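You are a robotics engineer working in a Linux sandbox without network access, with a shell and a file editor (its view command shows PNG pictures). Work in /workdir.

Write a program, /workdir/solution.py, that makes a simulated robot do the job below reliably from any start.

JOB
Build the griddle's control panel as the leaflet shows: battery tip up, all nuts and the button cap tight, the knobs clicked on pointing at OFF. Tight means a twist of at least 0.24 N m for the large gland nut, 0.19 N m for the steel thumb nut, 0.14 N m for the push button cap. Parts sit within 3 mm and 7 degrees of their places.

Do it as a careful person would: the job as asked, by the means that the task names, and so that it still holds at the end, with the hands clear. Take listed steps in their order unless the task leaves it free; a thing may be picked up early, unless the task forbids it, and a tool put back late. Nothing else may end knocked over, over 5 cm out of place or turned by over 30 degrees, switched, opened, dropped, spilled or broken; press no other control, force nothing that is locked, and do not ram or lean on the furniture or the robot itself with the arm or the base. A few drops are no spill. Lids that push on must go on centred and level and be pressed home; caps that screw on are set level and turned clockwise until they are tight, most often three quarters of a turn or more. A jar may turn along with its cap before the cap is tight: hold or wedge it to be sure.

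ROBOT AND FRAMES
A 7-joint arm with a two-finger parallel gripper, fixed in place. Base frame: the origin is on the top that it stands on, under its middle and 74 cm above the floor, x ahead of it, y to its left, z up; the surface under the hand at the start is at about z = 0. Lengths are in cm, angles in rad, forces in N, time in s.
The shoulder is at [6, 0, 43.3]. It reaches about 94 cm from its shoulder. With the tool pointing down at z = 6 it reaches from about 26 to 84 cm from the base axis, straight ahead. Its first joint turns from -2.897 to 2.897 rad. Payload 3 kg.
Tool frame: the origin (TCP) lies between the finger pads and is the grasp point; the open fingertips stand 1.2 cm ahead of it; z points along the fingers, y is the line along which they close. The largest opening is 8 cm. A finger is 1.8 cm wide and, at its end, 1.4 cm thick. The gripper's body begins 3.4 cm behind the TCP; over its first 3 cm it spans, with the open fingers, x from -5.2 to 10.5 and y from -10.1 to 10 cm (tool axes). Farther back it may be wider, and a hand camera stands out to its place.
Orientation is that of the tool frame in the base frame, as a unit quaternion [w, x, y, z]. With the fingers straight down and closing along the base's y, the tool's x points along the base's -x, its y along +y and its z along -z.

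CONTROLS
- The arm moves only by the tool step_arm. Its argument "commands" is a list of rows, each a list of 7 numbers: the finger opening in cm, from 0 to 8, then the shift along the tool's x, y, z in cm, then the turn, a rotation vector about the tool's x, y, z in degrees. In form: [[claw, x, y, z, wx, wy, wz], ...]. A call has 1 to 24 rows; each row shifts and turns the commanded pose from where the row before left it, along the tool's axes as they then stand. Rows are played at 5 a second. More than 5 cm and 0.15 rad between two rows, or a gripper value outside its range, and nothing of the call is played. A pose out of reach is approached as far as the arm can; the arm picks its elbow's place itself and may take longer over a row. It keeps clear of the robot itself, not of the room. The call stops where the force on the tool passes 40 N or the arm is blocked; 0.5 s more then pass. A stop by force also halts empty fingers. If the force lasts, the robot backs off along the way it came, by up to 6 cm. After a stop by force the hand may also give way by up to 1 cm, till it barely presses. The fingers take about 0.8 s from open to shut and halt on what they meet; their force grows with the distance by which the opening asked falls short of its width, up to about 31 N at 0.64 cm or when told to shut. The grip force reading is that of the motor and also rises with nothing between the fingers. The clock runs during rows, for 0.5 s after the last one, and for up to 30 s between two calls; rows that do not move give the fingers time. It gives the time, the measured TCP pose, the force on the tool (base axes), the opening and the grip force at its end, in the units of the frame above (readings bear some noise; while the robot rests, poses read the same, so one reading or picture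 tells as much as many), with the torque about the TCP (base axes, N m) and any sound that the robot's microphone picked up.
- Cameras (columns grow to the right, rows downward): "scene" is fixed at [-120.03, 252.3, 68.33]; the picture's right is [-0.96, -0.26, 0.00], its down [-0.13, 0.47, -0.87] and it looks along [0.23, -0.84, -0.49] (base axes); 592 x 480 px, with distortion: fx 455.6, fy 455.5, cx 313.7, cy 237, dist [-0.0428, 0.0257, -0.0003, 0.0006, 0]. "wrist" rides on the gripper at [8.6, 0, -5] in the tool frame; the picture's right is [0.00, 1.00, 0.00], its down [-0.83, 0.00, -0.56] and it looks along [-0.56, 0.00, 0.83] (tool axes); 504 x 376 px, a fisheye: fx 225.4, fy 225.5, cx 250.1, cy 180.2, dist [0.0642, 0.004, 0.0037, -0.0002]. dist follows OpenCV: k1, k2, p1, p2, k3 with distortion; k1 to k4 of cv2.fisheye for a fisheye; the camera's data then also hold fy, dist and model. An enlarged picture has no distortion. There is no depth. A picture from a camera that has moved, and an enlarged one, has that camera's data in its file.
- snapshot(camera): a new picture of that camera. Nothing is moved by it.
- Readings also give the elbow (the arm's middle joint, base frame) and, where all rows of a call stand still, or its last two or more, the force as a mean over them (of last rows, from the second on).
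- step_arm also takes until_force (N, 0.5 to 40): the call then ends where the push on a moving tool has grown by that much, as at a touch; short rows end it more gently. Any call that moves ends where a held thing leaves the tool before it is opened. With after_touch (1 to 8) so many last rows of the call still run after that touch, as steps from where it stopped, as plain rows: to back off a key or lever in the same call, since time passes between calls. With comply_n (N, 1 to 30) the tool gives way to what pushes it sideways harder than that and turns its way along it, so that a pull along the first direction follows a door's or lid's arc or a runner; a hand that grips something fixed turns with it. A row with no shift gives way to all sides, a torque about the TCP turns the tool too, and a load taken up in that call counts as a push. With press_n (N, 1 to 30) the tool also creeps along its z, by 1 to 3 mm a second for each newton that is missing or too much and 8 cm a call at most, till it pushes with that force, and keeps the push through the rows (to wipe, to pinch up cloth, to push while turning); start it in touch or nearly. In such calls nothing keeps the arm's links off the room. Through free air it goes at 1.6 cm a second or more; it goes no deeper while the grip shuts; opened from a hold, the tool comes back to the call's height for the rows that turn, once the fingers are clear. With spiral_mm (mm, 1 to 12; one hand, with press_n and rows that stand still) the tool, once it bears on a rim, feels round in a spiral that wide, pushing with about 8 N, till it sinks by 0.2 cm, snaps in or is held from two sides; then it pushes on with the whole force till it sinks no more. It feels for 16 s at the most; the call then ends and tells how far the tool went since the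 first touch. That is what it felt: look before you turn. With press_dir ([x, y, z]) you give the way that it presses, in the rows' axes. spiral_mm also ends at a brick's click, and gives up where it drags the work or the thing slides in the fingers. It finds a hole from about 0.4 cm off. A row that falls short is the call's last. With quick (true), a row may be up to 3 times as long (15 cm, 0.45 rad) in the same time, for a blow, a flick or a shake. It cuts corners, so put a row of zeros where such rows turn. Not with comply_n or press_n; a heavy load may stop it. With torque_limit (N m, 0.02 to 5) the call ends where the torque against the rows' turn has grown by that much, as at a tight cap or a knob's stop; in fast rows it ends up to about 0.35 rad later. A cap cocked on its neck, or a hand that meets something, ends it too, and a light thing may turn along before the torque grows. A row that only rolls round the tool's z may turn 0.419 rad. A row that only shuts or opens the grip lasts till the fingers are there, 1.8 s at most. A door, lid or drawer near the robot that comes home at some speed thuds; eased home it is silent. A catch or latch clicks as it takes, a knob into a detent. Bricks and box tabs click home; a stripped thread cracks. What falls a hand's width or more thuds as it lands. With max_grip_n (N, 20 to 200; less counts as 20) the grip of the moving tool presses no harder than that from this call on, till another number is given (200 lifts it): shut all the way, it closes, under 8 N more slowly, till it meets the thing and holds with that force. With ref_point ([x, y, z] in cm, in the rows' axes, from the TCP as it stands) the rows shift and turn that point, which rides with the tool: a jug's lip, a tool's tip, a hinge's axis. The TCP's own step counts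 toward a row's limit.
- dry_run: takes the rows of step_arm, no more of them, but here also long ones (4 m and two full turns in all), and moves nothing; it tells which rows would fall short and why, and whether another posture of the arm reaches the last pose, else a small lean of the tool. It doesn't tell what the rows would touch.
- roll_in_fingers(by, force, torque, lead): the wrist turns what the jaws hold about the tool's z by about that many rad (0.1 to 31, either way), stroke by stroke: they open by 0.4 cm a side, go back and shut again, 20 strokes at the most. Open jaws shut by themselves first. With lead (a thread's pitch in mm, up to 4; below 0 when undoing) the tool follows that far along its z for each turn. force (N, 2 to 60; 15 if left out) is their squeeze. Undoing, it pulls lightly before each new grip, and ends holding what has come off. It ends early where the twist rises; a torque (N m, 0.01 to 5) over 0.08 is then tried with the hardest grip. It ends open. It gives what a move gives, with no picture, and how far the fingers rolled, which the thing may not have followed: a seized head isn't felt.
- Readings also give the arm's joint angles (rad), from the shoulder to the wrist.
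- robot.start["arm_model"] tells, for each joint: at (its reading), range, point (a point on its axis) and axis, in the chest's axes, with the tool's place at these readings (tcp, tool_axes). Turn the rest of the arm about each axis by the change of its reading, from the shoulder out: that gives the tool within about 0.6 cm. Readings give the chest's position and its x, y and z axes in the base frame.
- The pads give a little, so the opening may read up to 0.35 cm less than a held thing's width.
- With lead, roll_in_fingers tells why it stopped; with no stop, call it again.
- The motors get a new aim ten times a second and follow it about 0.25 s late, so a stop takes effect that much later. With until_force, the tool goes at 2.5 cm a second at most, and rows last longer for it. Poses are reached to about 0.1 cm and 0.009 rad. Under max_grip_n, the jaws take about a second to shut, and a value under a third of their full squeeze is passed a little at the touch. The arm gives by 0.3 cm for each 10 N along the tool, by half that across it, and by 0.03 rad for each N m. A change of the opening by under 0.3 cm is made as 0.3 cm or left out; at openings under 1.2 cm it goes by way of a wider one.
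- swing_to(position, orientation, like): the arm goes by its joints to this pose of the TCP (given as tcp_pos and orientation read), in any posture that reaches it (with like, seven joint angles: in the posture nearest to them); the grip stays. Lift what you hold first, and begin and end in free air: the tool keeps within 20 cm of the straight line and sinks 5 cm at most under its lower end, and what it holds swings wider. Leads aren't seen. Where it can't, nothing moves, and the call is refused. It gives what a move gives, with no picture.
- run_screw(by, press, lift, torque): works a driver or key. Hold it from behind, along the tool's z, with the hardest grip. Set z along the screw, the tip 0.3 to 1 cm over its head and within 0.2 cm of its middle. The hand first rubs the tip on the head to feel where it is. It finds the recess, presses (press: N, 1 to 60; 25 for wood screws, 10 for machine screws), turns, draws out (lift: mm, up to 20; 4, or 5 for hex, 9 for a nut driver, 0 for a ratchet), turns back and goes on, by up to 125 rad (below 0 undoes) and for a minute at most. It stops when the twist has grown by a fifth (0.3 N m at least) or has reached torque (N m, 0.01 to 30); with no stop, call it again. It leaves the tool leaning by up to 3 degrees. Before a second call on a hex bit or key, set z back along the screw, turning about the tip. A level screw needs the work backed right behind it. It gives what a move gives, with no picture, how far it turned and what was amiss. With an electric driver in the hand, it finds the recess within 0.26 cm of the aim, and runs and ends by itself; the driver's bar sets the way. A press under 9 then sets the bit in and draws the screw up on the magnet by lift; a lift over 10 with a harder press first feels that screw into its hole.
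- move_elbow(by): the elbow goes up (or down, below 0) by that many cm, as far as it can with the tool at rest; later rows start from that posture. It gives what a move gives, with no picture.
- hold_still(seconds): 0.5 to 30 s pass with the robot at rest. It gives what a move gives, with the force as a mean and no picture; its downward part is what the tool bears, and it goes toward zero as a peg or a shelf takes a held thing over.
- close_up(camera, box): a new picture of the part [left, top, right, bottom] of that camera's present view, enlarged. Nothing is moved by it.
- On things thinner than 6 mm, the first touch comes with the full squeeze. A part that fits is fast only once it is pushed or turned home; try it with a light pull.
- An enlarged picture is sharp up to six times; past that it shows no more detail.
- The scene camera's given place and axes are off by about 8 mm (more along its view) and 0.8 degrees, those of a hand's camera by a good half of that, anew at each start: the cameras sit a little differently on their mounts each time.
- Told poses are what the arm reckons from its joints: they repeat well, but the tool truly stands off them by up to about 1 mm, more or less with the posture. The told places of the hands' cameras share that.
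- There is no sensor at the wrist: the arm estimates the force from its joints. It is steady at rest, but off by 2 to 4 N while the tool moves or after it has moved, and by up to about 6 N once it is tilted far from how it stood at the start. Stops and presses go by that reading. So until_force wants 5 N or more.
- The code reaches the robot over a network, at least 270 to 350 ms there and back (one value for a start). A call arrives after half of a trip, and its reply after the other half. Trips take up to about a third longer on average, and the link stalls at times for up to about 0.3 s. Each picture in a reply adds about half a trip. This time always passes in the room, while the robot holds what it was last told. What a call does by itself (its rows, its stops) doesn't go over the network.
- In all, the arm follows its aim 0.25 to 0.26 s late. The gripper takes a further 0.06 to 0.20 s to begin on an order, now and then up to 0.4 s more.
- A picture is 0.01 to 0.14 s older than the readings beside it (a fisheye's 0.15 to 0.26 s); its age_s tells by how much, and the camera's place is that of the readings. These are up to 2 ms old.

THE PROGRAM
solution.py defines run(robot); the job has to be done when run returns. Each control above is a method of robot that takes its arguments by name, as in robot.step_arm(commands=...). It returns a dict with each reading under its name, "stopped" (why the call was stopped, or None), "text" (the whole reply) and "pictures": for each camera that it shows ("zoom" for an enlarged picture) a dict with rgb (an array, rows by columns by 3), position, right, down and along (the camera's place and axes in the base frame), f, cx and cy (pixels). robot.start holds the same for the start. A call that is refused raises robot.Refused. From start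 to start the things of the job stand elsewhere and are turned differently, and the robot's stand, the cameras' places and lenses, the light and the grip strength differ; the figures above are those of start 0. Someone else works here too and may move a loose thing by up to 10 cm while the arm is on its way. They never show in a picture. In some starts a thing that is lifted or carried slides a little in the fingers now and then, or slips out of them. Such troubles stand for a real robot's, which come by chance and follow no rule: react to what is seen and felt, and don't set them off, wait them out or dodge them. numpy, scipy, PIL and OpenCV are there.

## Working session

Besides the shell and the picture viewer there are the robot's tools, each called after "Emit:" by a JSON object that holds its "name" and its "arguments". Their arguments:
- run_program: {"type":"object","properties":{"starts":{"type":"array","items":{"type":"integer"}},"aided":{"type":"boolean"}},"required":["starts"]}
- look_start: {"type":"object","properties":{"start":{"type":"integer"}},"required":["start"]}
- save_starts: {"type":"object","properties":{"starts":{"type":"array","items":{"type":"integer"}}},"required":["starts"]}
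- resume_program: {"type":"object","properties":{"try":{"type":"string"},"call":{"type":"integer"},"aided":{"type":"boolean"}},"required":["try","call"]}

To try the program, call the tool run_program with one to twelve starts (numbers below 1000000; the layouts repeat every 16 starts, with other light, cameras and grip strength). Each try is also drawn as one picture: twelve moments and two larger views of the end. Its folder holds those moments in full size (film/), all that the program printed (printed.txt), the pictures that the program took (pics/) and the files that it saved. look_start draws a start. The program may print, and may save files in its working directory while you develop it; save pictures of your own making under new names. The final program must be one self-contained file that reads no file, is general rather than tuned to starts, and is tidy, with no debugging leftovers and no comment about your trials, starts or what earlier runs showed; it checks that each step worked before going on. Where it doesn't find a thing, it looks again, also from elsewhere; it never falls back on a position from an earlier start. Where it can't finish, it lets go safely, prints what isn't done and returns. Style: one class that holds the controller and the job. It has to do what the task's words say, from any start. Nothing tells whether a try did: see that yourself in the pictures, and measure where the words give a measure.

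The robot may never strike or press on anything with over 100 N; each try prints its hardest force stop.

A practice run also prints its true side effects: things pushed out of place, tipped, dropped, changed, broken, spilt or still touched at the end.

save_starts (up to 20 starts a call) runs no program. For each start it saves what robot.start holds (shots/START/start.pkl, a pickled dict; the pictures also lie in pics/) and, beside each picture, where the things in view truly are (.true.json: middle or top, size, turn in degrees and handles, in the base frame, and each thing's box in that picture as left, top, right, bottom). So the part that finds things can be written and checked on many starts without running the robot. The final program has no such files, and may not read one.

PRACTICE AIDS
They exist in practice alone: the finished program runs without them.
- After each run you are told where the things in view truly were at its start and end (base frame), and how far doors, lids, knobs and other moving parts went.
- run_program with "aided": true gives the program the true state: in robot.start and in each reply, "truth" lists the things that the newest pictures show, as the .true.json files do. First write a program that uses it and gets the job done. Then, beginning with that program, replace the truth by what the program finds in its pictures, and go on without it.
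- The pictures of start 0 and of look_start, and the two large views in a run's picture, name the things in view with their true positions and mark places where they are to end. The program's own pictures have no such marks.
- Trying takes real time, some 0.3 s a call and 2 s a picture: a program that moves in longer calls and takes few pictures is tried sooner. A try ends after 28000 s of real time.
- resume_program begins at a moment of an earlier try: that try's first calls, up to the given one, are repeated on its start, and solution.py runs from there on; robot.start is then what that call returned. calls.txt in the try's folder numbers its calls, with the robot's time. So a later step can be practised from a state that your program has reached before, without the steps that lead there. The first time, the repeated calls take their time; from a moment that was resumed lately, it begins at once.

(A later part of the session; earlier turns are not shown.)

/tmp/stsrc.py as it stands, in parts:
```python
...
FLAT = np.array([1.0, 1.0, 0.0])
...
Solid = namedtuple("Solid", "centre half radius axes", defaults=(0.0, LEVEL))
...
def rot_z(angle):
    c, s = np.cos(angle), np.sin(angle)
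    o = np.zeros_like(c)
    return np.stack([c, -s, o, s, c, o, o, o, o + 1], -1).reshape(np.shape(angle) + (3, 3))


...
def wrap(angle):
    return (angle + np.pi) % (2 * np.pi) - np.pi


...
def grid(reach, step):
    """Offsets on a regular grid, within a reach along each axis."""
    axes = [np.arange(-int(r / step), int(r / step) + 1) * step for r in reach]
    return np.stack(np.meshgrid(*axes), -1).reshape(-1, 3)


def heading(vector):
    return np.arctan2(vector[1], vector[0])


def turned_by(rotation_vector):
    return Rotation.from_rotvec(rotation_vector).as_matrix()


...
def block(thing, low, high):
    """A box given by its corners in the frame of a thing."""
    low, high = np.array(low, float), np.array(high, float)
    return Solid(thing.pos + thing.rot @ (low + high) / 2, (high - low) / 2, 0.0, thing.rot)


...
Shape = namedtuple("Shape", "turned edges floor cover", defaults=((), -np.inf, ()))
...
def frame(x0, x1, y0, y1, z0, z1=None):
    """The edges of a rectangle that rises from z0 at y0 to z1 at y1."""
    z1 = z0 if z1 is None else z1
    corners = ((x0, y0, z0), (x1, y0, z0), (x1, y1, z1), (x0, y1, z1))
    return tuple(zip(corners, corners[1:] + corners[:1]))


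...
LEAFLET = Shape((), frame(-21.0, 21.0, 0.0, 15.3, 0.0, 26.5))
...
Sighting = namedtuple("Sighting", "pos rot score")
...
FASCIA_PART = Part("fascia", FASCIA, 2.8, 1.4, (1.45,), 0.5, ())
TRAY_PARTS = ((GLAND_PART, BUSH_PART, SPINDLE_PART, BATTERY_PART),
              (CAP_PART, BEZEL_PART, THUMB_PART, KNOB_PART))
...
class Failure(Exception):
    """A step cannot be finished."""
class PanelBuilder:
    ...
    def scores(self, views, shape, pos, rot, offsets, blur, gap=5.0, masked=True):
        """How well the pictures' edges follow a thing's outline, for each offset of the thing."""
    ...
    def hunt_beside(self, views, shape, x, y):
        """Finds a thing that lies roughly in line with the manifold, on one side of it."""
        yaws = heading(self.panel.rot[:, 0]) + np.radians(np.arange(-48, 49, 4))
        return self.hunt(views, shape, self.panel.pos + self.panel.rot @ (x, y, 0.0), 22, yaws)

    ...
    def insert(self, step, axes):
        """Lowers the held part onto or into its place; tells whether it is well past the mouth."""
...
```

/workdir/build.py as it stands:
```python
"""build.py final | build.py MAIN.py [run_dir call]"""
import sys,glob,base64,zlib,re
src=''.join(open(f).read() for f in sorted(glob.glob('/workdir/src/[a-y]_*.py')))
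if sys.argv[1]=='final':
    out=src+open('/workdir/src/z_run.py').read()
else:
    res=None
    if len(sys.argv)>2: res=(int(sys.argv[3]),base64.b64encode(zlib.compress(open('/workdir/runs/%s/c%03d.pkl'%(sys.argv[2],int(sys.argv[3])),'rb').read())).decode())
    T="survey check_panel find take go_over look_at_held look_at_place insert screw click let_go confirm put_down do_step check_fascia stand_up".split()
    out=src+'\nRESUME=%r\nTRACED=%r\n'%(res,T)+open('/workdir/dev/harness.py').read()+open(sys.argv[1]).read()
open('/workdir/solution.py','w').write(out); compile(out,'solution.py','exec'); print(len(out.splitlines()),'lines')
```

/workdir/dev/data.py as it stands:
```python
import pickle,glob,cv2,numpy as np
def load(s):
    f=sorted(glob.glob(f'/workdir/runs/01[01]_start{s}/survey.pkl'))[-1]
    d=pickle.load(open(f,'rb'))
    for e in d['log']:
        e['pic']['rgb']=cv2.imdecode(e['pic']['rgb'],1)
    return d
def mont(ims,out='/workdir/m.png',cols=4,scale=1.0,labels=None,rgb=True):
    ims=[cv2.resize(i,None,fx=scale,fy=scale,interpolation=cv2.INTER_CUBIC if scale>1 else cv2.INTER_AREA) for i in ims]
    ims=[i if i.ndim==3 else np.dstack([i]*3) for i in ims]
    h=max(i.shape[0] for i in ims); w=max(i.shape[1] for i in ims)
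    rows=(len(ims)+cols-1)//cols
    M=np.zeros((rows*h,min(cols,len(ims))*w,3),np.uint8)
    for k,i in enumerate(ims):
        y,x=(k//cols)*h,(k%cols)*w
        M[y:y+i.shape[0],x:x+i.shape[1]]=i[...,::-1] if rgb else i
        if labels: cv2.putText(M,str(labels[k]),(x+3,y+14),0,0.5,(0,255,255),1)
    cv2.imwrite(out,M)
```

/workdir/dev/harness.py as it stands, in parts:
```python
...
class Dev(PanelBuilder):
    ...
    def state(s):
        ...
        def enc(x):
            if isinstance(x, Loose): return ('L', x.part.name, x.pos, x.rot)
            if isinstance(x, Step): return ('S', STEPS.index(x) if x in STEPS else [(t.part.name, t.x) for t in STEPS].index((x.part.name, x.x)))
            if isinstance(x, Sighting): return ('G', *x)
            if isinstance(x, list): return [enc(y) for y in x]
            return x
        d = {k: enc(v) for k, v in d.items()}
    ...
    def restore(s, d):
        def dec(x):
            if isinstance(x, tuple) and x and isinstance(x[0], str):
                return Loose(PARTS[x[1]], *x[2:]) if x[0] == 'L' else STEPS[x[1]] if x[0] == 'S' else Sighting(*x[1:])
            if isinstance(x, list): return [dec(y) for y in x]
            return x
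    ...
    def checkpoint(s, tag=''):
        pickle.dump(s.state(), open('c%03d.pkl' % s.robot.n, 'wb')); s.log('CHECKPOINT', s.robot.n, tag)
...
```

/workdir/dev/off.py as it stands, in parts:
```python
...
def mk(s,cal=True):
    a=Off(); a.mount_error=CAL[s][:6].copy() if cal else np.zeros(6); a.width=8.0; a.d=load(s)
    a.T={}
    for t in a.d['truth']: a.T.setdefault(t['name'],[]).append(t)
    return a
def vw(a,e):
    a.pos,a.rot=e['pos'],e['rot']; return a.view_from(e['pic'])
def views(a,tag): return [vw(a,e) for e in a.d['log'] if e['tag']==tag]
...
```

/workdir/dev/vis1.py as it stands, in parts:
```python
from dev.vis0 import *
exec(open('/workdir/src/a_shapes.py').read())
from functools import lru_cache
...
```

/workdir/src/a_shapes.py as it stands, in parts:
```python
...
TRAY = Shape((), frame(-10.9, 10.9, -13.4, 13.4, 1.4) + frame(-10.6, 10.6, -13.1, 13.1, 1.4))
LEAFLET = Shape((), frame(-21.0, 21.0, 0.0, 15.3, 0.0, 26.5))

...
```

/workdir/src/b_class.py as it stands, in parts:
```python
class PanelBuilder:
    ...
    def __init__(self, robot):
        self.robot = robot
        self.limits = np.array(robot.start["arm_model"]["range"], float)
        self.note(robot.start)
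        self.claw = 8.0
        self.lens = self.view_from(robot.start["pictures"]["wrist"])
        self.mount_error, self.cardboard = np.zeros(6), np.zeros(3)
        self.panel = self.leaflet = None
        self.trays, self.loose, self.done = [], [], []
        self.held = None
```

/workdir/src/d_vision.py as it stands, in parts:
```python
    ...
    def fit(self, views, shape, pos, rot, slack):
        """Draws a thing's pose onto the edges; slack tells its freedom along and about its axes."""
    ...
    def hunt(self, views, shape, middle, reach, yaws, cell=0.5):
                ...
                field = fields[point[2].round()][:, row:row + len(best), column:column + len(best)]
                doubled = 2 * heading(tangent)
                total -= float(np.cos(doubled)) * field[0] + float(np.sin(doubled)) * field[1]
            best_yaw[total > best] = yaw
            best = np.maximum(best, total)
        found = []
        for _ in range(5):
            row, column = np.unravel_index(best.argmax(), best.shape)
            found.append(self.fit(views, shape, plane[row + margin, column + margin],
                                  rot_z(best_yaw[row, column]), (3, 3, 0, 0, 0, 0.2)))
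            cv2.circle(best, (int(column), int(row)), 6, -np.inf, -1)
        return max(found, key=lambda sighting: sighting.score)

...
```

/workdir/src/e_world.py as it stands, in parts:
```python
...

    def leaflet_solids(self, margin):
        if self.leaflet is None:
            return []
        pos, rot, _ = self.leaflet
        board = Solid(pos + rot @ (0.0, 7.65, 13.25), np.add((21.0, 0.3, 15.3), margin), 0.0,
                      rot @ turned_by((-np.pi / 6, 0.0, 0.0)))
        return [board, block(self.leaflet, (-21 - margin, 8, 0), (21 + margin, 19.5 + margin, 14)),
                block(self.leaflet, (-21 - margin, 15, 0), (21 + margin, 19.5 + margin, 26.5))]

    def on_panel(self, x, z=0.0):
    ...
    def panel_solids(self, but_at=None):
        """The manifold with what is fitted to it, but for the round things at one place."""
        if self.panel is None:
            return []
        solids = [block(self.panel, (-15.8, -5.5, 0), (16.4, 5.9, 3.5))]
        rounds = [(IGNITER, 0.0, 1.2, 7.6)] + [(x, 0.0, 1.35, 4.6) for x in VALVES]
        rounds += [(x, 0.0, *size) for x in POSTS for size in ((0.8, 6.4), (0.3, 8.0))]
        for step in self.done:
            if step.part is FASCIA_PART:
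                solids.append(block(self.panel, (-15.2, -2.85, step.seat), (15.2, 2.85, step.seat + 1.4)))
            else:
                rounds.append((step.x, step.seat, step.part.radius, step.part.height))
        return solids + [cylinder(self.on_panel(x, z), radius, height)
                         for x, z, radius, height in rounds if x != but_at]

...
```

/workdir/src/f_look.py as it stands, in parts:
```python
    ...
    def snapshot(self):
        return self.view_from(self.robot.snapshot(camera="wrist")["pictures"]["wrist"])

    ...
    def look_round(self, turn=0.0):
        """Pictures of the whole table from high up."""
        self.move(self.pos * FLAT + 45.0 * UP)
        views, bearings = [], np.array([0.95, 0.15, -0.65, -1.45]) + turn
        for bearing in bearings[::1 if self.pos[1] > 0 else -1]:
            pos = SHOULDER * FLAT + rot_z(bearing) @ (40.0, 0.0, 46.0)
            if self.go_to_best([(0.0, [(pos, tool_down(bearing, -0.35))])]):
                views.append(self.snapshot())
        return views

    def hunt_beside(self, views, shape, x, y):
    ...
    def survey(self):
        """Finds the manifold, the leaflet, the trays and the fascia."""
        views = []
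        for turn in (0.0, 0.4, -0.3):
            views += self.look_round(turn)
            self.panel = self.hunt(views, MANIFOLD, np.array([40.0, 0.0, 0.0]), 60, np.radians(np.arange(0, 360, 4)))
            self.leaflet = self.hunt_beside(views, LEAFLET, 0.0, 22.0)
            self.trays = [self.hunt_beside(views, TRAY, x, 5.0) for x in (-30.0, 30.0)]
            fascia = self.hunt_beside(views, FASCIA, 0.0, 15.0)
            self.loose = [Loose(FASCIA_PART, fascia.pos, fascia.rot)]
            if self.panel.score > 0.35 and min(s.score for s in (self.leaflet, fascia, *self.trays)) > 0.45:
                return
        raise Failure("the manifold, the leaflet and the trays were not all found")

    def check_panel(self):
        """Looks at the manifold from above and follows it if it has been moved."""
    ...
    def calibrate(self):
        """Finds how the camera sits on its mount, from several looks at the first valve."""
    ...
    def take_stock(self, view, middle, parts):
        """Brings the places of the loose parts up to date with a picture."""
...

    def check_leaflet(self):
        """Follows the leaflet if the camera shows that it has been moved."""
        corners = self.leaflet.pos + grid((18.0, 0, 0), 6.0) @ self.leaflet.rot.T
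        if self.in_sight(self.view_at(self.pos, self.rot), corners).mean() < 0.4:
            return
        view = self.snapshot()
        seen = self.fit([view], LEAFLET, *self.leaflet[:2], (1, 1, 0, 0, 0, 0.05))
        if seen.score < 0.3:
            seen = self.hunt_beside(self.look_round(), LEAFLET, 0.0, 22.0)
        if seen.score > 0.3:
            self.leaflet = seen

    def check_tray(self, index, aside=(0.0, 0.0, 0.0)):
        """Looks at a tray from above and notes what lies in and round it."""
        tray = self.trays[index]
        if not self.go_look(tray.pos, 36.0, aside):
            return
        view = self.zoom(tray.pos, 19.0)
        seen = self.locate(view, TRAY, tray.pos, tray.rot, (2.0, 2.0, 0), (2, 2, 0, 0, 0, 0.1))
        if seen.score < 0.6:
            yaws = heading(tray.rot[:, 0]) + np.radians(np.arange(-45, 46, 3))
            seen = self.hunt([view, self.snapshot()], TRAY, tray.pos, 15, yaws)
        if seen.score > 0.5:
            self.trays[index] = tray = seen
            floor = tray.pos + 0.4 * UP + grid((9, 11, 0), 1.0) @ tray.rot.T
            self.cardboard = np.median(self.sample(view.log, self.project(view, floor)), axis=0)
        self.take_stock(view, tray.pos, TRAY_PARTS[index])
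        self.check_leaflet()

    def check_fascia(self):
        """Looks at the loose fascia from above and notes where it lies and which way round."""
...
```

```bash
cd /workdir; cat > t.py <<'E'
import sys; sys.path.insert(0,'dev')
from off import *
from scipy.optimize import minimize
def shape(w,L,t,z0): return Shape((),frame(-w/2,w/2,0.0,L*np.sin(t),z0,z0+L*np.cos(t)))
out=[]
for s in (0,1,2,3,4,5,6,7,8,9,10,11,12,13):
    a=mk(s); V=views(a,'wide')+[vw(a,e) for e in a.d['log'] if e['tag'] in('mid','valve','knob') and e['pic'].get('model')=='fisheye']
    m=a.T['gas manifold'][0]; R=rot_z(np.radians(m['yaw'])); P=np.array(m['centre'])*FLAT
    a.panel=Sighting(P,R,1)
    h=a.hunt_beside(V,LEAFLET,0,22)
    def pts(p):
        pos=h.pos+h.rot@(p[0],p[1],0); rot=h.rot@rot_z(p[2]); return pos,rot,shape(*p[3:])
    def f(p,blur):
        pos,rot,sh=pts(p); return -a.scores(V,sh,pos,rot,np.zeros((1,3)),blur,6.0)[0]
    best=None
    for p0 in ([0,0,0,42,30.6,0.523,0],[0.5,0,0,43,30.6,0.523,0.5],[-0.5,0,0,43,30.6,0.523,0.5]):
        p=np.array(p0,float)
        for blur in (2.0,1.0):
            r=minimize(f,p,args=(blur,),method='Nelder-Mead',options=dict(initial_simplex=np.vstack([p,p+np.diag([.5,.5,.01,.7,.7,.03,.5])*blur/2]),maxfev=300)); p=r.x
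        if best is None or r.fun<best.fun: best=r
    p=best.x; pos,rot,_=pts(p)
    print(s,len(V),'hunt %.2f best %.2f'%(h.score,-best.fun),p.round(2),'uv',((pos-P)@R).round(1),'dyaw %.1f'%np.degrees(wrap(heading(rot[:,0])-heading(R[:,0]))),flush=True)
E
timeout 550 python t.py
```

```text
0 4 hunt 0.62 best 0.95 [-0.99 -0.15  0.   41.94 29.95  0.54  0.81] uv [-1.3 21.5  0. ] dyaw 7.3
1 4 hunt 0.81 best 0.89 [-0.03 -0.04 -0.   41.94 29.61  0.55  1.12] uv [ 3.  22.4  0. ] dyaw -9.5
2 4 hunt 0.76 best 0.84 [-0.06 -0.21  0.01 42.04 30.19  0.53  0.59] uv [-3.4 23.3 -0. ] dyaw 19.5
3 4 hunt 0.75 best 0.87 [ 0.02 -0.32  0.02 42.13 29.81  0.55  0.96] uv [ 0.5 22.9 -0. ] dyaw 5.3
4 4 hunt 0.74 best 0.87 [ 0.17 -0.32  0.01 41.53 29.52  0.55  1.41] uv [ 6.7 23.3 -0. ] dyaw 1.7
5 4 hunt 0.61 best 0.96 [-1.07 -0.21  0.   41.8  30.01  0.54  0.86] uv [ 1.7 21.5 -0. ] dyaw 1.5
6 4 hunt 0.57 best 0.98 [-0.95 -0.21  0.01 41.78 29.91  0.54  0.73] uv [ 3.9 22.2  0. ] dyaw 2.2
7 4 hunt 0.90 best 0.96 [ 0.11 -0.2   0.01 41.92 29.99  0.54  0.94] uv [ 2.7 22.9 -0. ] dyaw -1.8
8 4 hunt 0.86 best 0.91 [ 0.06 -0.08  0.01 41.91 30.11  0.53  0.65] uv [-1.7 20.1 -0. ] dyaw 4.2
9 4 hunt 0.58 best 0.91 [ 1.24 -0.14  0.01 42.05 30.21  0.53  0.56] uv [ 1.7 22.9  0. ] dyaw -1.7
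10 4 hunt 0.84 best 0.88 [-0.05 -0.12 -0.   42.07 30.27  0.53  0.58] uv [-0.1 20.8 -0. ] dyaw 0.0
11 4 hunt 0.83 best 0.92 [ 0.19 -0.23  0.01 41.51 29.55  0.55  1.35] uv [-0.7 20.7 -0. ] dyaw -1.3
12 4 hunt 0.90 best 0.95 [ 0.02 -0.24  0.   42.04 29.93  0.55  0.88] uv [ 0.6 22.5 -0. ] dyaw -2.9
13 4 hunt 0.86 best 0.91 [ 0.02 -0.07  0.   41.89 30.06  0.53  0.65] uv [11.1 22.4 -0. ] dyaw -0.5
```

```bash
cd /workdir; python - <<'E'
import re
def sub(f,a,b,n=1):
    s=open(f).read(); assert a in s,(f,a); open(f,'w').write(s.replace(a,b) if n==0 else s.replace(a,b,n))
sub('src/a_shapes.py',"LEAFLET = Shape((), frame(-21.0, 21.0, 0.0, 15.3, 0.0, 26.5))","LEAFLET = Shape((), frame(-21.0, 21.0, 0.0, 15.4, 0.8, 26.5))")
sub('src/d_vision.py',"""            found.append(self.fit(views, shape, plane[row + margin, column + margin],
                                  rot_z(best_yaw[row, column]), (3, 3, 0, 0, 0, 0.2)))
""","""            pos, rot = plane[row + margin, column + margin], rot_z(best_yaw[row, column])
            offsets = grid((2.5, 0, 0), 0.25) @ rot.T
            pos = pos + offsets[self.scores(views, shape, pos, rot, offsets, 1.0).argmax()]
            found.append(self.fit(views, shape, pos, rot, (3, 3, 0, 0, 0, 0.2)))
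""")
sub('src/e_world.py',"""        board = Solid(pos + rot @ (0.0, 7.65, 13.25), np.add((21.0, 0.3, 15.3), margin), 0.0,
                      rot @ turned_by((-np.pi / 6, 0.0, 0.0)))
        return [board, block(self.leaflet, (-21 - margin, 8, 0), (21 + margin, 19.5 + margin, 14)),
                block(self.leaflet, (-21 - margin, 15, 0), (21 + margin, 19.5 + margin, 26.5))]
""","""        board = Solid(pos + rot @ (0.0, 7.95, 13.5), np.add((21.0, 0.3, 15.5), margin), 0.0,
                      rot @ turned_by((-0.54, 0.0, 0.0)))
        return [board, block(self.leaflet, (-21 - margin, 8, 0), (21 + margin, 40, 14)),
                block(self.leaflet, (-21 - margin, 15, 0), (21 + margin, 40, 26.5)), self.wall]
""")
sub('src/e_world.py',"""    def leaflet_solids(self, margin):
        if""","""    def leaflet_solids(self, margin):
        \"\"\"The leaflet on its stand, and the wall behind it.\"\"\"
        if""")
sub('src/e_world.py',"""        solids = [block(self.panel, (-15.8, -5.5, 0), (16.4, 5.9, 3.5))]
""","""        solids = [block(self.panel, (-15.8, -5.5, 0), (15.8, 5.9, 1.2)),
                  block(self.panel, (-4.0, 3.4, 0), (16.4, 5.4, 3.4)),
                  block(self.panel, (-1.2, -3.5, 0), (8.4, 3.5, 3.4))]
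""")
sub('src/b_class.py',"self.panel = self.leaflet = None","self.panel = self.leaflet = self.wall = None")
sub('src/f_look.py',"""            self.leaflet = self.hunt_beside(views, LEAFLET, 0.0, 22.0)
""","""            leaflet = self.hunt_beside(views, LEAFLET, 0.0, 22.0)
            self.leaflet, self.wall = leaflet, block(self.panel, (-200, 40, -50), (200, 90, 200))
""")
sub('src/f_look.py',"""                return
        raise Failure("the manifold""","""                return views
        raise Failure("the manifold""")
s=open('src/f_look.py').read()
i=s.index('    def check_leaflet'); j=s.index('    def check_tray')
s=s[:i]+'''    def check_leaflet(self, views):
        """Brings the leaflet's place up to date with pictures, if they show it well."""
        seen = self.fit(views, LEAFLET, *self.leaflet[:2], (1, 1, 0, 0, 0, 0.05))
        if seen.score > 0.65:
            self.leaflet = seen

'''+s[j:]
s=s.replace("        self.take_stock(view, tray.pos, TRAY_PARTS[index])\n        self.check_leaflet()\n","        self.take_stock(view, tray.pos, TRAY_PARTS[index])\n")
s=s.replace("            self.check_leaflet()\n","            self.check_leaflet([self.snapshot()])\n")
open('src/f_look.py','w').write(s)
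sub('dev/harness.py',"            if isinstance(x, Sighting): return ('G', *x)\n","            if isinstance(x, Sighting): return ('G', *x)\n            if isinstance(x, Solid): return ('W', *x)\n")
sub('dev/harness.py',"STEPS[x[1]] if x[0] == 'S' else Sighting","STEPS[x[1]] if x[0] == 'S' else Solid(*x[1:]) if x[0] == 'W' else Sighting")
E
cat > dev/e6.py <<'E'

def main(a):
    views = a.survey(); a.check_panel(); a.calibrate(); a.check_leaflet(views); a.check_panel()
    a.check_tray(0); a.check_fascia(); a.check_tray(1); a.checkpoint('cal')
    f = [t for t in a.loose if t.part is FASCIA_PART][0]
    print(len(a.loose), 'leaflet %.2f' % a.leaflet.score, 'fascia ends from leaflet', [round(((f.pos + x * f.rot[:, 0] - a.leaflet.pos) @ a.leaflet.rot)[1], 1) for x in (-15, 0, 15)], 'from panel', [round(((f.pos + x * f.rot[:, 0] - a.panel.pos) @ a.panel.rot)[1], 1) for x in (-15, 0, 15)])
E
python build.py dev/e6.py
```

```text
1363 lines
```

Emit:
{"name": "run_program", "arguments": {"starts": [0,1,2,3,4,5,6,7]}}

```text
start 0: the program ran to its end; ended at 90 s after 45 calls; force stops 0; side effects: none; picture: runs/017_start0/film.png
truly, at the start (base frame, cm): gas manifold middle [24.1, 14.9, 4.0], turned -96.0 degrees; black fascia panel middle [37.7, 14.5, 0.7], turned -85.0 degrees; brass valve spindle middle [38.0, 51.0, 4.1], turned -90.0 degrees; white seal bush middle [21.6, 53.7, 1.2], turned -47.0 degrees; chrome bezel middle [27.5, -8.8, 1.2], turned -137.0 degrees; brass valve spindle middle [38.0, 39.0, 4.1], turned -90.0 degrees; white seal bush middle [24.5, 42.9, 1.2], turned -113.0 degrees; chrome bezel middle [32.3, -21.0, 1.2], turned -78.0 degrees; red igniter battery middle [38.0, 45.0, 2.9], turned -90.0 degrees; large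 gland nut middle [28.0, 51.2, 1.3], turned -85.0 degrees; steel thumb nut middle [21.3, -8.2, 1.2], turned -90.0 degrees; burner knob middle [34.3, -6.1, 1.8], turned -110.0 degrees; large gland nut middle [19.3, 41.4, 1.3], turned -24.0 degrees; burner knob middle [40.6, -23.0, 1.8], turned 11.0 degrees; control panel leaflet middle [55.4, 14.3, 13.3], turned -89.0 degrees; valve part tray middle [29.5, 45.0, 0.8], turned -90.0 degrees
truly, at the end (base frame, cm): gas manifold middle [24.1, 14.9, 4.0], turned -96.0 degrees; black fascia panel middle [37.7, 14.5, 0.7], turned -85.0 degrees; brass valve spindle middle [38.0, 51.0, 4.1], turned -90.0 degrees; white seal bush middle [21.6, 53.7, 1.2], turned -47.0 degrees; chrome bezel middle [27.5, -8.8, 1.2], turned -137.0 degrees; brass valve spindle middle [38.0, 39.0, 4.1], turned -90.0 degrees; white seal bush middle [24.5, 42.9, 1.2], turned -113.0 degrees; chrome bezel middle [32.3, -21.0, 1.2], turned -78.0 degrees; red igniter battery middle [38.0, 45.0, 2.9], turned -90.0 degrees; large gland nut middle [28.0, 51.2, 1.3], turned -85.0 degrees; steel thumb nut middle [21.3, -8.2, 1.2], turned -90.0 degrees; burner knob middle [34.3, -6.1, 1.8], turned -110.0 degrees; large gland nut middle [19.3, 41.4, 1.3], turned -24.0 degrees; steel thumb nut middle [21.2, -14.4, 1.2], turned -90.0 degrees; burner knob middle [40.6, -23.0, 1.8], turned 11.0 degrees; push button cap middle [21.2, -21.1, 1.6], turned -90.0 degrees
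15 leaflet 0.75 fascia ends from leaflet [np.float64(-8.8), np.float64(-8.0), np.float64(-7.1)] from panel [np.float64(11.0), np.float64(13.9), np.float64(16.7)]
calls 39 time 89 cpu 24

start 1: the program ran to its end; ended at 86 s after 35 calls; force stops 0; side effects: none; picture: runs/017_start1/film.png
truly, at the start (base frame, cm): gas manifold middle [24.1, 25.6, 4.0], turned -80.0 degrees; black fascia panel middle [37.3, 25.0, 0.7], turned -92.0 degrees; brass valve spindle middle [38.0, 61.0, 4.1], turned -90.0 degrees; white seal bush middle [17.7, 55.3, 1.2], turned 140.0 degrees; chrome bezel middle [30.9, -1.4, 1.2], turned -23.0 degrees; brass valve spindle middle [38.0, 49.0, 4.1], turned -90.0 degrees; white seal bush middle [29.1, 46.9, 1.2], turned 44.0 degrees; chrome bezel middle [29.0, -9.5, 1.2], turned -90.0 degrees; red igniter battery middle [38.0, 55.0, 2.9], turned -90.0 degrees; large gland nut middle [22.4, 62.9, 1.3], turned -33.0 degrees; steel thumb nut middle [20.7, 1.5, 1.2], turned -90.0 degrees; burner knob middle [37.7, -0.5, 1.8], turned -90.0 degrees; large gland nut middle [21.9, 47.3, 1.3], turned -30.0 degrees; steel thumb nut middle [20.7, -4.7, 1.2], turned -90.0 degrees; burner knob middle [39.2, -13.5, 1.8], turned 3.0 degrees; push button cap middle [22.5, -13.8, 1.6], turned -161.0 degrees
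truly, at the end (base frame, cm): gas manifold middle [24.1, 25.6, 4.0], turned -80.0 degrees; black fascia panel middle [37.3, 25.0, 0.7], turned -92.0 degrees; brass valve spindle middle [38.0, 61.0, 4.1], turned -90.0 degrees; white seal bush middle [17.7, 55.3, 1.2], turned 140.0 degrees; chrome bezel middle [30.9, -1.4, 1.2], turned -23.0 degrees; brass valve spindle middle [38.0, 49.0, 4.1], turned -90.0 degrees; white seal bush middle [29.1, 46.9, 1.2], turned 44.0 degrees; chrome bezel middle [29.0, -9.5, 1.2], turned -90.0 degrees; red igniter battery middle [38.0, 55.0, 2.9], turned -90.0 degrees; large gland nut middle [22.4, 62.9, 1.3], turned -33.0 degrees; steel thumb nut middle [20.7, 1.5, 1.2], turned -90.0 degrees; burner knob middle [37.7, -0.5, 1.8], turned -90.0 degrees; large gland nut middle [21.9, 47.3, 1.3], turned -30.0 degrees; steel thumb nut middle [20.7, -4.7, 1.2], turned -90.0 degrees; burner knob middle [39.2, -13.5, 1.8], turned 3.0 degrees; push button cap middle [22.5, -13.8, 1.6], turned -161.0 degrees
14 leaflet 0.90 fascia ends from leaflet [np.float64(-8.7), np.float64(-9.3), np.float64(-10.0)] from panel [np.float64(16.1), np.float64(13.1), np.float64(10.1)]
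calls 35 time 86 cpu 26

start 2: the program ran to its end; ended at 80 s after 36 calls; force stops 0; side effects: none; picture: runs/017_start2/film.png
truly, at the start (base frame, cm): gas manifold middle [37.7, 4.9, 4.0], turned -154.0 degrees; black fascia panel middle [50.6, -5.5, 0.7], turned -132.0 degrees; brass valve spindle middle [73.5, 19.8, 4.1], turned -135.0 degrees; white seal bush middle [67.0, 31.7, 1.2], turned -82.0 degrees; chrome bezel middle [22.5, -17.3, 1.2], turned 32.0 degrees; brass valve spindle middle [65.0, 11.3, 4.1], turned -135.0 degrees; white seal bush middle [52.5, 24.0, 1.2], turned -19.0 degrees; red igniter battery middle [70.0, 8.2, 2.5], turned 44.0 degrees; large gland nut middle [59.5, 33.3, 1.3], turned -16.0 degrees; steel thumb nut middle [19.6, -10.0, 1.2], turned -134.0 degrees; burner knob middle [28.5, -23.2, 1.8], turned 44.0 degrees; large gland nut middle [54.7, 19.8, 1.3], turned -55.0 degrees; push button cap middle [11.7, -22.7, 1.6], turned 49.0 degrees; valve part tray middle [63.3, 21.6, 0.8], turned -135.0 degrees
truly, at the end (base frame, cm): gas manifold middle [37.7, 4.9, 4.0], turned -154.0 degrees; black fascia panel middle [50.6, -5.5, 0.7], turned -132.0 degrees; brass valve spindle middle [73.5, 19.8, 4.1], turned -135.0 degrees; chrome bezel middle [22.5, -17.3, 1.2], turned 32.0 degrees; brass valve spindle middle [65.0, 11.3, 4.1], turned -135.0 degrees; white seal bush middle [52.5, 24.0, 1.2], turned -19.0 degrees; chrome bezel middle [17.1, -26.6, 1.2], turned -11.0 degrees; red igniter battery middle [70.0, 8.2, 2.5], turned 44.0 degrees; large gland nut middle [59.5, 33.3, 1.3], turned -16.0 degrees; steel thumb nut middle [19.6, -10.0, 1.2], turned -134.0 degrees; burner knob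 middle [28.5, -23.2, 1.8], turned 44.0 degrees; large gland nut middle [54.7, 19.8, 1.3], turned -55.0 degrees; steel thumb nut middle [15.3, -14.5, 1.2], turned -134.0 degrees; burner knob middle [25.6, -31.7, 1.8], turned -55.0 degrees; push button cap middle [11.7, -22.7, 1.6], turned 49.0 degrees; knob tray middle [21.4, -20.8, 0.7], turned -134.0 degrees
15 leaflet 0.68 fascia ends from leaflet [np.float64(-7.3), np.float64(-6.7), np.float64(-6.1)] from panel [np.float64(9.6), np.float64(15.2), np.float64(20.8)]
calls 36 time 80 cpu 25

start 3: the program ran to its end; ended at 91 s after 44 calls; force stops 0; side effects: none; picture: runs/017_start3/film.png
truly, at the start (base frame, cm): gas manifold middle [30.9, -2.3, 4.0], turned -139.0 degrees; black fascia panel middle [42.5, -13.7, 0.7], turned -140.0 degrees; brass valve spindle middle [66.5, 12.8, 4.1], turned -135.0 degrees; white seal bush middle [58.1, 21.1, 1.2], turned -18.0 degrees; chrome bezel middle [17.5, -25.7, 1.2], turned 140.0 degrees; brass valve spindle middle [58.0, 4.3, 4.1], turned -135.0 degrees; white seal bush middle [57.2, 12.3, 1.2], turned -10.0 degrees; chrome bezel middle [10.3, -30.8, 1.2], turned -135.0 degrees; red igniter battery middle [64.3, 6.7, 2.9], turned -72.0 degrees; large gland nut middle [52.7, 24.5, 1.3], turned -179.0 degrees; steel thumb nut middle [14.8, -16.6, 1.2], turned -95.0 degrees; burner knob middle [22.8, -30.5, 1.8], turned -135.0 degrees; large gland nut middle [47.4, 17.0, 1.3], turned -135.0 degrees; steel thumb nut middle [10.5, -23.5, 1.2], turned -20.0 degrees; burner knob middle [16.9, -34.4, 1.8], turned -31.0 degrees; push button cap middle [3.1, -26.2, 1.6], turned -135.0 degrees
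truly, at the end (base frame, cm): gas manifold middle [30.9, -2.3, 4.0], turned -139.0 degrees; black fascia panel middle [42.5, -13.7, 0.7], turned -140.0 degrees; brass valve spindle middle [66.5, 12.8, 4.1], turned -135.0 degrees; white seal bush middle [58.1, 21.1, 1.2], turned -18.0 degrees; chrome bezel middle [17.5, -25.7, 1.2], turned 140.0 degrees; brass valve spindle middle [58.0, 4.3, 4.1], turned -135.0 degrees; white seal bush middle [57.2, 12.3, 1.2], turned -10.0 degrees; chrome bezel middle [10.3, -30.8, 1.2], turned -135.0 degrees; red igniter battery middle [64.3, 6.7, 2.9], turned -72.0 degrees; large gland nut middle [52.7, 24.5, 1.3], turned -179.0 degrees; steel thumb nut middle [14.8, -16.6, 1.2], turned -95.0 degrees; burner knob middle [22.8, -30.5, 1.8], turned -135.0 degrees; large gland nut middle [47.4, 17.0, 1.3], turned -135.0 degrees; steel thumb nut middle [10.5, -23.5, 1.2], turned -20.0 degrees; burner knob middle [16.9, -34.4, 1.8], turned -31.0 degrees; push button cap middle [3.1, -26.2, 1.6], turned -135.0 degrees
15 leaflet 0.85 fascia ends from leaflet [np.float64(-4.6), np.float64(-6.3), np.float64(-7.9)] from panel [np.float64(16.8), np.float64(16.5), np.float64(16.2)]
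calls 38 time 90 cpu 26

start 4: the program ran to its end; ended at 91 s after 44 calls; force stops 0; side effects: none; picture: runs/017_start4/film.png
truly, at the start (base frame, cm): gas manifold middle [30.3, -2.3, 4.0], turned -138.0 degrees; black fascia panel middle [42.2, -15.5, 0.7], turned -135.0 degrees; brass valve spindle middle [66.5, 12.7, 4.1], turned -135.0 degrees; white seal bush middle [57.6, 29.8, 0.8], turned -126.0 degrees; brass valve spindle middle [58.0, 4.2, 4.1], turned -135.0 degrees; white seal bush middle [53.1, 7.0, 1.2], turned 136.0 degrees; red igniter battery middle [64.1, 9.8, 2.9], turned 65.0 degrees; large gland nut middle [60.4, 22.5, 1.3], turned 18.0 degrees; large gland nut middle [48.1, 12.4, 1.3], turned 176.0 degrees; burner knob middle [14.3, -36.2, 1.8], turned -78.0 degrees; camp grill knob middle [44.6, 34.7, -13.7], turned -135.0 degrees; valve part tray middle [56.2, 14.5, 0.8], turned -135.0 degrees; camp grill knob middle [49.1, 39.2, -13.7], turned -135.0 degrees
truly, at the end (base frame, cm): gas manifold middle [30.3, -2.3, 4.0], turned -138.0 degrees; black fascia panel middle [42.2, -15.5, 0.7], turned -135.0 degrees; brass valve spindle middle [66.5, 12.7, 4.1], turned -135.0 degrees; chrome bezel middle [21.1, -24.3, 1.2], turned 49.0 degrees; brass valve spindle middle [58.0, 4.2, 4.1], turned -135.0 degrees; white seal bush middle [53.1, 7.0, 1.2], turned 136.0 degrees; chrome bezel middle [9.3, -28.4, 1.2], turned -90.0 degrees; red igniter battery middle [64.1, 9.8, 2.9], turned 65.0 degrees; large gland nut middle [60.4, 22.5, 1.3], turned 18.0 degrees; steel thumb nut middle [14.2, -16.3, 1.2], turned 70.0 degrees; burner knob middle [22.8, -30.5, 1.8], turned -135.0 degrees; large gland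 nut middle [48.1, 12.4, 1.3], turned 176.0 degrees; steel thumb nut middle [16.2, -26.9, 1.2], turned -94.0 degrees; burner knob middle [14.3, -36.2, 1.8], turned -78.0 degrees; push button cap middle [3.0, -26.2, 1.6], turned -135.0 degrees; knob tray middle [13.8, -27.9, 0.7], turned -135.0 degrees
15 leaflet 0.75 fascia ends from leaflet [np.float64(-6.1), np.float64(-5.8), np.float64(-5.4)] from panel [np.float64(17.2), np.float64(18.0), np.float64(18.9)]
calls 38 time 90 cpu 24

start 5: the program ran to its end; ended at 83 s after 34 calls; force stops 0; side effects: none; picture: runs/017_start5/film.png
truly, at the start (base frame, cm): gas manifold middle [32.4, -2.3, 4.0], turned -137.0 degrees; black fascia panel middle [43.3, -12.5, 0.7], turned -132.0 degrees; brass valve spindle middle [67.1, 12.2, 4.1], turned -135.0 degrees; white seal bush middle [58.8, 24.5, 1.2], turned 147.0 degrees; chrome bezel middle [21.2, -23.3, 1.2], turned -112.0 degrees; brass valve spindle middle [58.6, 3.7, 4.1], turned -135.0 degrees; white seal bush middle [54.2, 20.0, 1.2], turned 96.0 degrees; red igniter battery middle [62.3, 2.6, 2.9], turned 40.0 degrees; large gland nut middle [59.7, 17.6, 1.3], turned 63.0 degrees; burner knob middle [22.8, -30.5, 1.8], turned -135.0 degrees; large gland nut middle [48.5, 13.8, 1.3], turned -82.0 degrees; control panel leaflet middle [52.7, -26.3, 13.3], turned -136.0 degrees; valve part tray middle [56.9, 14.0, 0.8], turned -135.0 degrees
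truly, at the end (base frame, cm): gas manifold middle [32.4, -2.3, 4.0], turned -137.0 degrees; black fascia panel middle [43.3, -12.5, 0.7], turned -132.0 degrees; brass valve spindle middle [67.1, 12.2, 4.1], turned -135.0 degrees; chrome bezel middle [21.2, -23.3, 1.2], turned -112.0 degrees; brass valve spindle middle [58.6, 3.7, 4.1], turned -135.0 degrees; chrome bezel middle [11.7, -29.5, 1.2], turned 143.0 degrees; red igniter battery middle [62.3, 2.6, 2.9], turned 40.0 degrees; large gland nut middle [59.7, 17.6, 1.3], turned 63.0 degrees; steel thumb nut middle [16.6, -19.5, 1.2], turned 0.0 degrees; burner knob middle [22.8, -30.5, 1.8], turned -135.0 degrees; large gland nut middle [48.5, 13.8, 1.3], turned -82.0 degrees; steel thumb nut middle [7.8, -21.5, 1.2], turned -135.0 degrees; burner knob middle [6.2, -33.0, 1.8], turned 63.0 degrees; push button cap middle [5.4, -25.3, 1.6], turned 42.0 degrees; knob tray middle [13.8, -27.9, 0.7], turned -135.0 degrees
15 leaflet 0.86 fascia ends from leaflet [np.float64(-7.6), np.float64(-6.7), np.float64(-5.7)] from panel [np.float64(14.1), np.float64(15.2), np.float64(16.4)]
calls 34 time 82 cpu 26

start 6: the program ran to its end; ended at 81 s after 36 calls; force stops 0; side effects: none; picture: runs/017_start6/film.png
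truly, at the start (base frame, cm): gas manifold middle [40.5, -23.7, 4.0], turned 179.0 degrees; black fascia panel middle [40.1, -39.2, 0.7], turned 174.0 degrees; brass valve spindle middle [76.0, -38.0, 4.1], turned -180.0 degrees; white seal bush middle [78.7, -15.1, 0.8], turned -17.0 degrees; chrome bezel middle [16.2, -25.4, 1.2], turned -17.0 degrees; brass valve spindle middle [64.0, -38.0, 4.1], turned -180.0 degrees; white seal bush middle [58.0, -37.3, 0.8], turned 2.0 degrees; red igniter battery middle [70.9, -41.3, 2.9], turned -2.0 degrees; large gland nut middle [77.5, -32.1, 1.3], turned -15.0 degrees; steel thumb nut middle [17.4, -20.2, 1.2], turned 174.0 degrees; large gland nut middle [65.9, -27.2, 1.3], turned 39.0 degrees; camp grill firebox middle [40.8, -20.5, -11.4], turned 180.0 degrees; valve part tray middle [70.0, -29.5, 0.8], turned -180.0 degrees; knob tray middle [10.1, -28.3, 0.7], turned 174.0 degrees; control panel leaflet middle [36.6, -55.7, 13.3], turned -179.0 degrees
truly, at the end (base frame, cm): gas manifold middle [40.5, -23.7, 4.0], turned 179.0 degrees; black fascia panel middle [40.1, -39.2, 0.7], turned 174.0 degrees; brass valve spindle middle [76.0, -38.0, 4.1], turned -180.0 degrees; white seal bush middle [78.7, -15.1, 0.8], turned -17.0 degrees; chrome bezel middle [16.2, -25.4, 1.2], turned -17.0 degrees; brass valve spindle middle [64.0, -38.0, 4.1], turned -180.0 degrees; white seal bush middle [58.0, -37.3, 0.8], turned 2.0 degrees; chrome bezel middle [2.5, -24.4, 1.2], turned -105.0 degrees; red igniter battery middle [70.9, -41.3, 2.9], turned -2.0 degrees; large gland nut middle [77.5, -32.1, 1.3], turned -15.0 degrees; steel thumb nut middle [17.4, -20.2, 1.2], turned 174.0 degrees; burner knob middle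 [11.4, -34.9, 1.8], turned 103.0 degrees; large gland nut middle [65.9, -27.2, 1.3], turned 39.0 degrees; steel thumb nut middle [11.3, -19.6, 1.2], turned 174.0 degrees; burner knob middle [5.9, -32.9, 1.8], turned 158.0 degrees; push button cap middle [4.6, -18.9, 1.6], turned 174.0 degrees
15 leaflet 0.80 fascia ends from leaflet [np.float64(-4.9), np.float64(-6.7), np.float64(-8.4)] from panel [np.float64(16.9), np.float64(15.7), np.float64(14.5)]
calls 36 time 80 cpu 25

start 7: the program ran to its end; ended at 72 s after 30 calls; force stops 0; side effects: none; picture: runs/017_start7/film.png
truly, at the start (base frame, cm): gas manifold middle [26.0, -6.6, 4.0], turned -134.0 degrees; black fascia panel middle [36.8, -18.5, 0.7], turned -133.0 degrees; brass valve spindle middle [62.9, 9.2, 4.1], turned -135.0 degrees; white seal bush middle [59.0, 15.4, 1.2], turned -10.0 degrees; chrome bezel middle [14.2, -23.4, 1.2], turned 153.0 degrees; brass valve spindle middle [54.4, 0.7, 4.1], turned -135.0 degrees; white seal bush middle [50.8, 16.6, 1.2], turned 73.0 degrees; chrome bezel middle [6.8, -38.7, 1.2], turned 74.0 degrees; red igniter battery middle [62.0, 4.8, 2.9], turned -29.0 degrees; large gland nut middle [48.7, 21.2, 1.3], turned 37.0 degrees; steel thumb nut middle [8.6, -20.6, 1.2], turned -135.0 degrees; burner knob middle [17.8, -33.1, 1.8], turned 88.0 degrees; large gland nut middle [40.8, 10.1, 1.3], turned -140.0 degrees; steel thumb nut middle [5.8, -23.8, 1.2], turned -59.0 degrees; burner knob middle [15.4, -42.0, 1.8], turned 138.0 degrees; push button cap middle [-0.5, -29.8, 1.6], turned -135.0 degrees
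truly, at the end (base frame, cm): gas manifold middle [26.0, -6.6, 4.0], turned -134.0 degrees; black fascia panel middle [36.8, -18.5, 0.7], turned -133.0 degrees; brass valve spindle middle [62.9, 9.2, 4.1], turned -135.0 degrees; white seal bush middle [59.0, 15.4, 1.2], turned -10.0 degrees; chrome bezel middle [14.2, -23.4, 1.2], turned 153.0 degrees; brass valve spindle middle [54.4, 0.7, 4.1], turned -135.0 degrees; white seal bush middle [50.8, 16.6, 1.2], turned 73.0 degrees; chrome bezel middle [6.8, -38.7, 1.2], turned 74.0 degrees; red igniter battery middle [62.0, 4.8, 2.9], turned -29.0 degrees; large gland nut middle [48.7, 21.2, 1.3], turned 37.0 degrees; steel thumb nut middle [8.6, -20.6, 1.2], turned -135.0 degrees; burner knob middle [17.8, -33.1, 1.8], turned 88.0 degrees; large gland nut middle [40.8, 10.1, 1.3], turned -140.0 degrees; steel thumb nut middle [5.8, -23.8, 1.2], turned -59.0 degrees; burner knob middle [15.4, -42.0, 1.8], turned 138.0 degrees; push button cap middle [-0.5, -29.8, 1.6], turned -135.0 degrees
15 leaflet 0.80 fascia ends from leaflet [np.float64(-7.9), np.float64(-7.1), np.float64(-6.3)] from panel [np.float64(15.9), np.float64(16.3), np.float64(16.8)]
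calls 30 time 71 cpu 25
```

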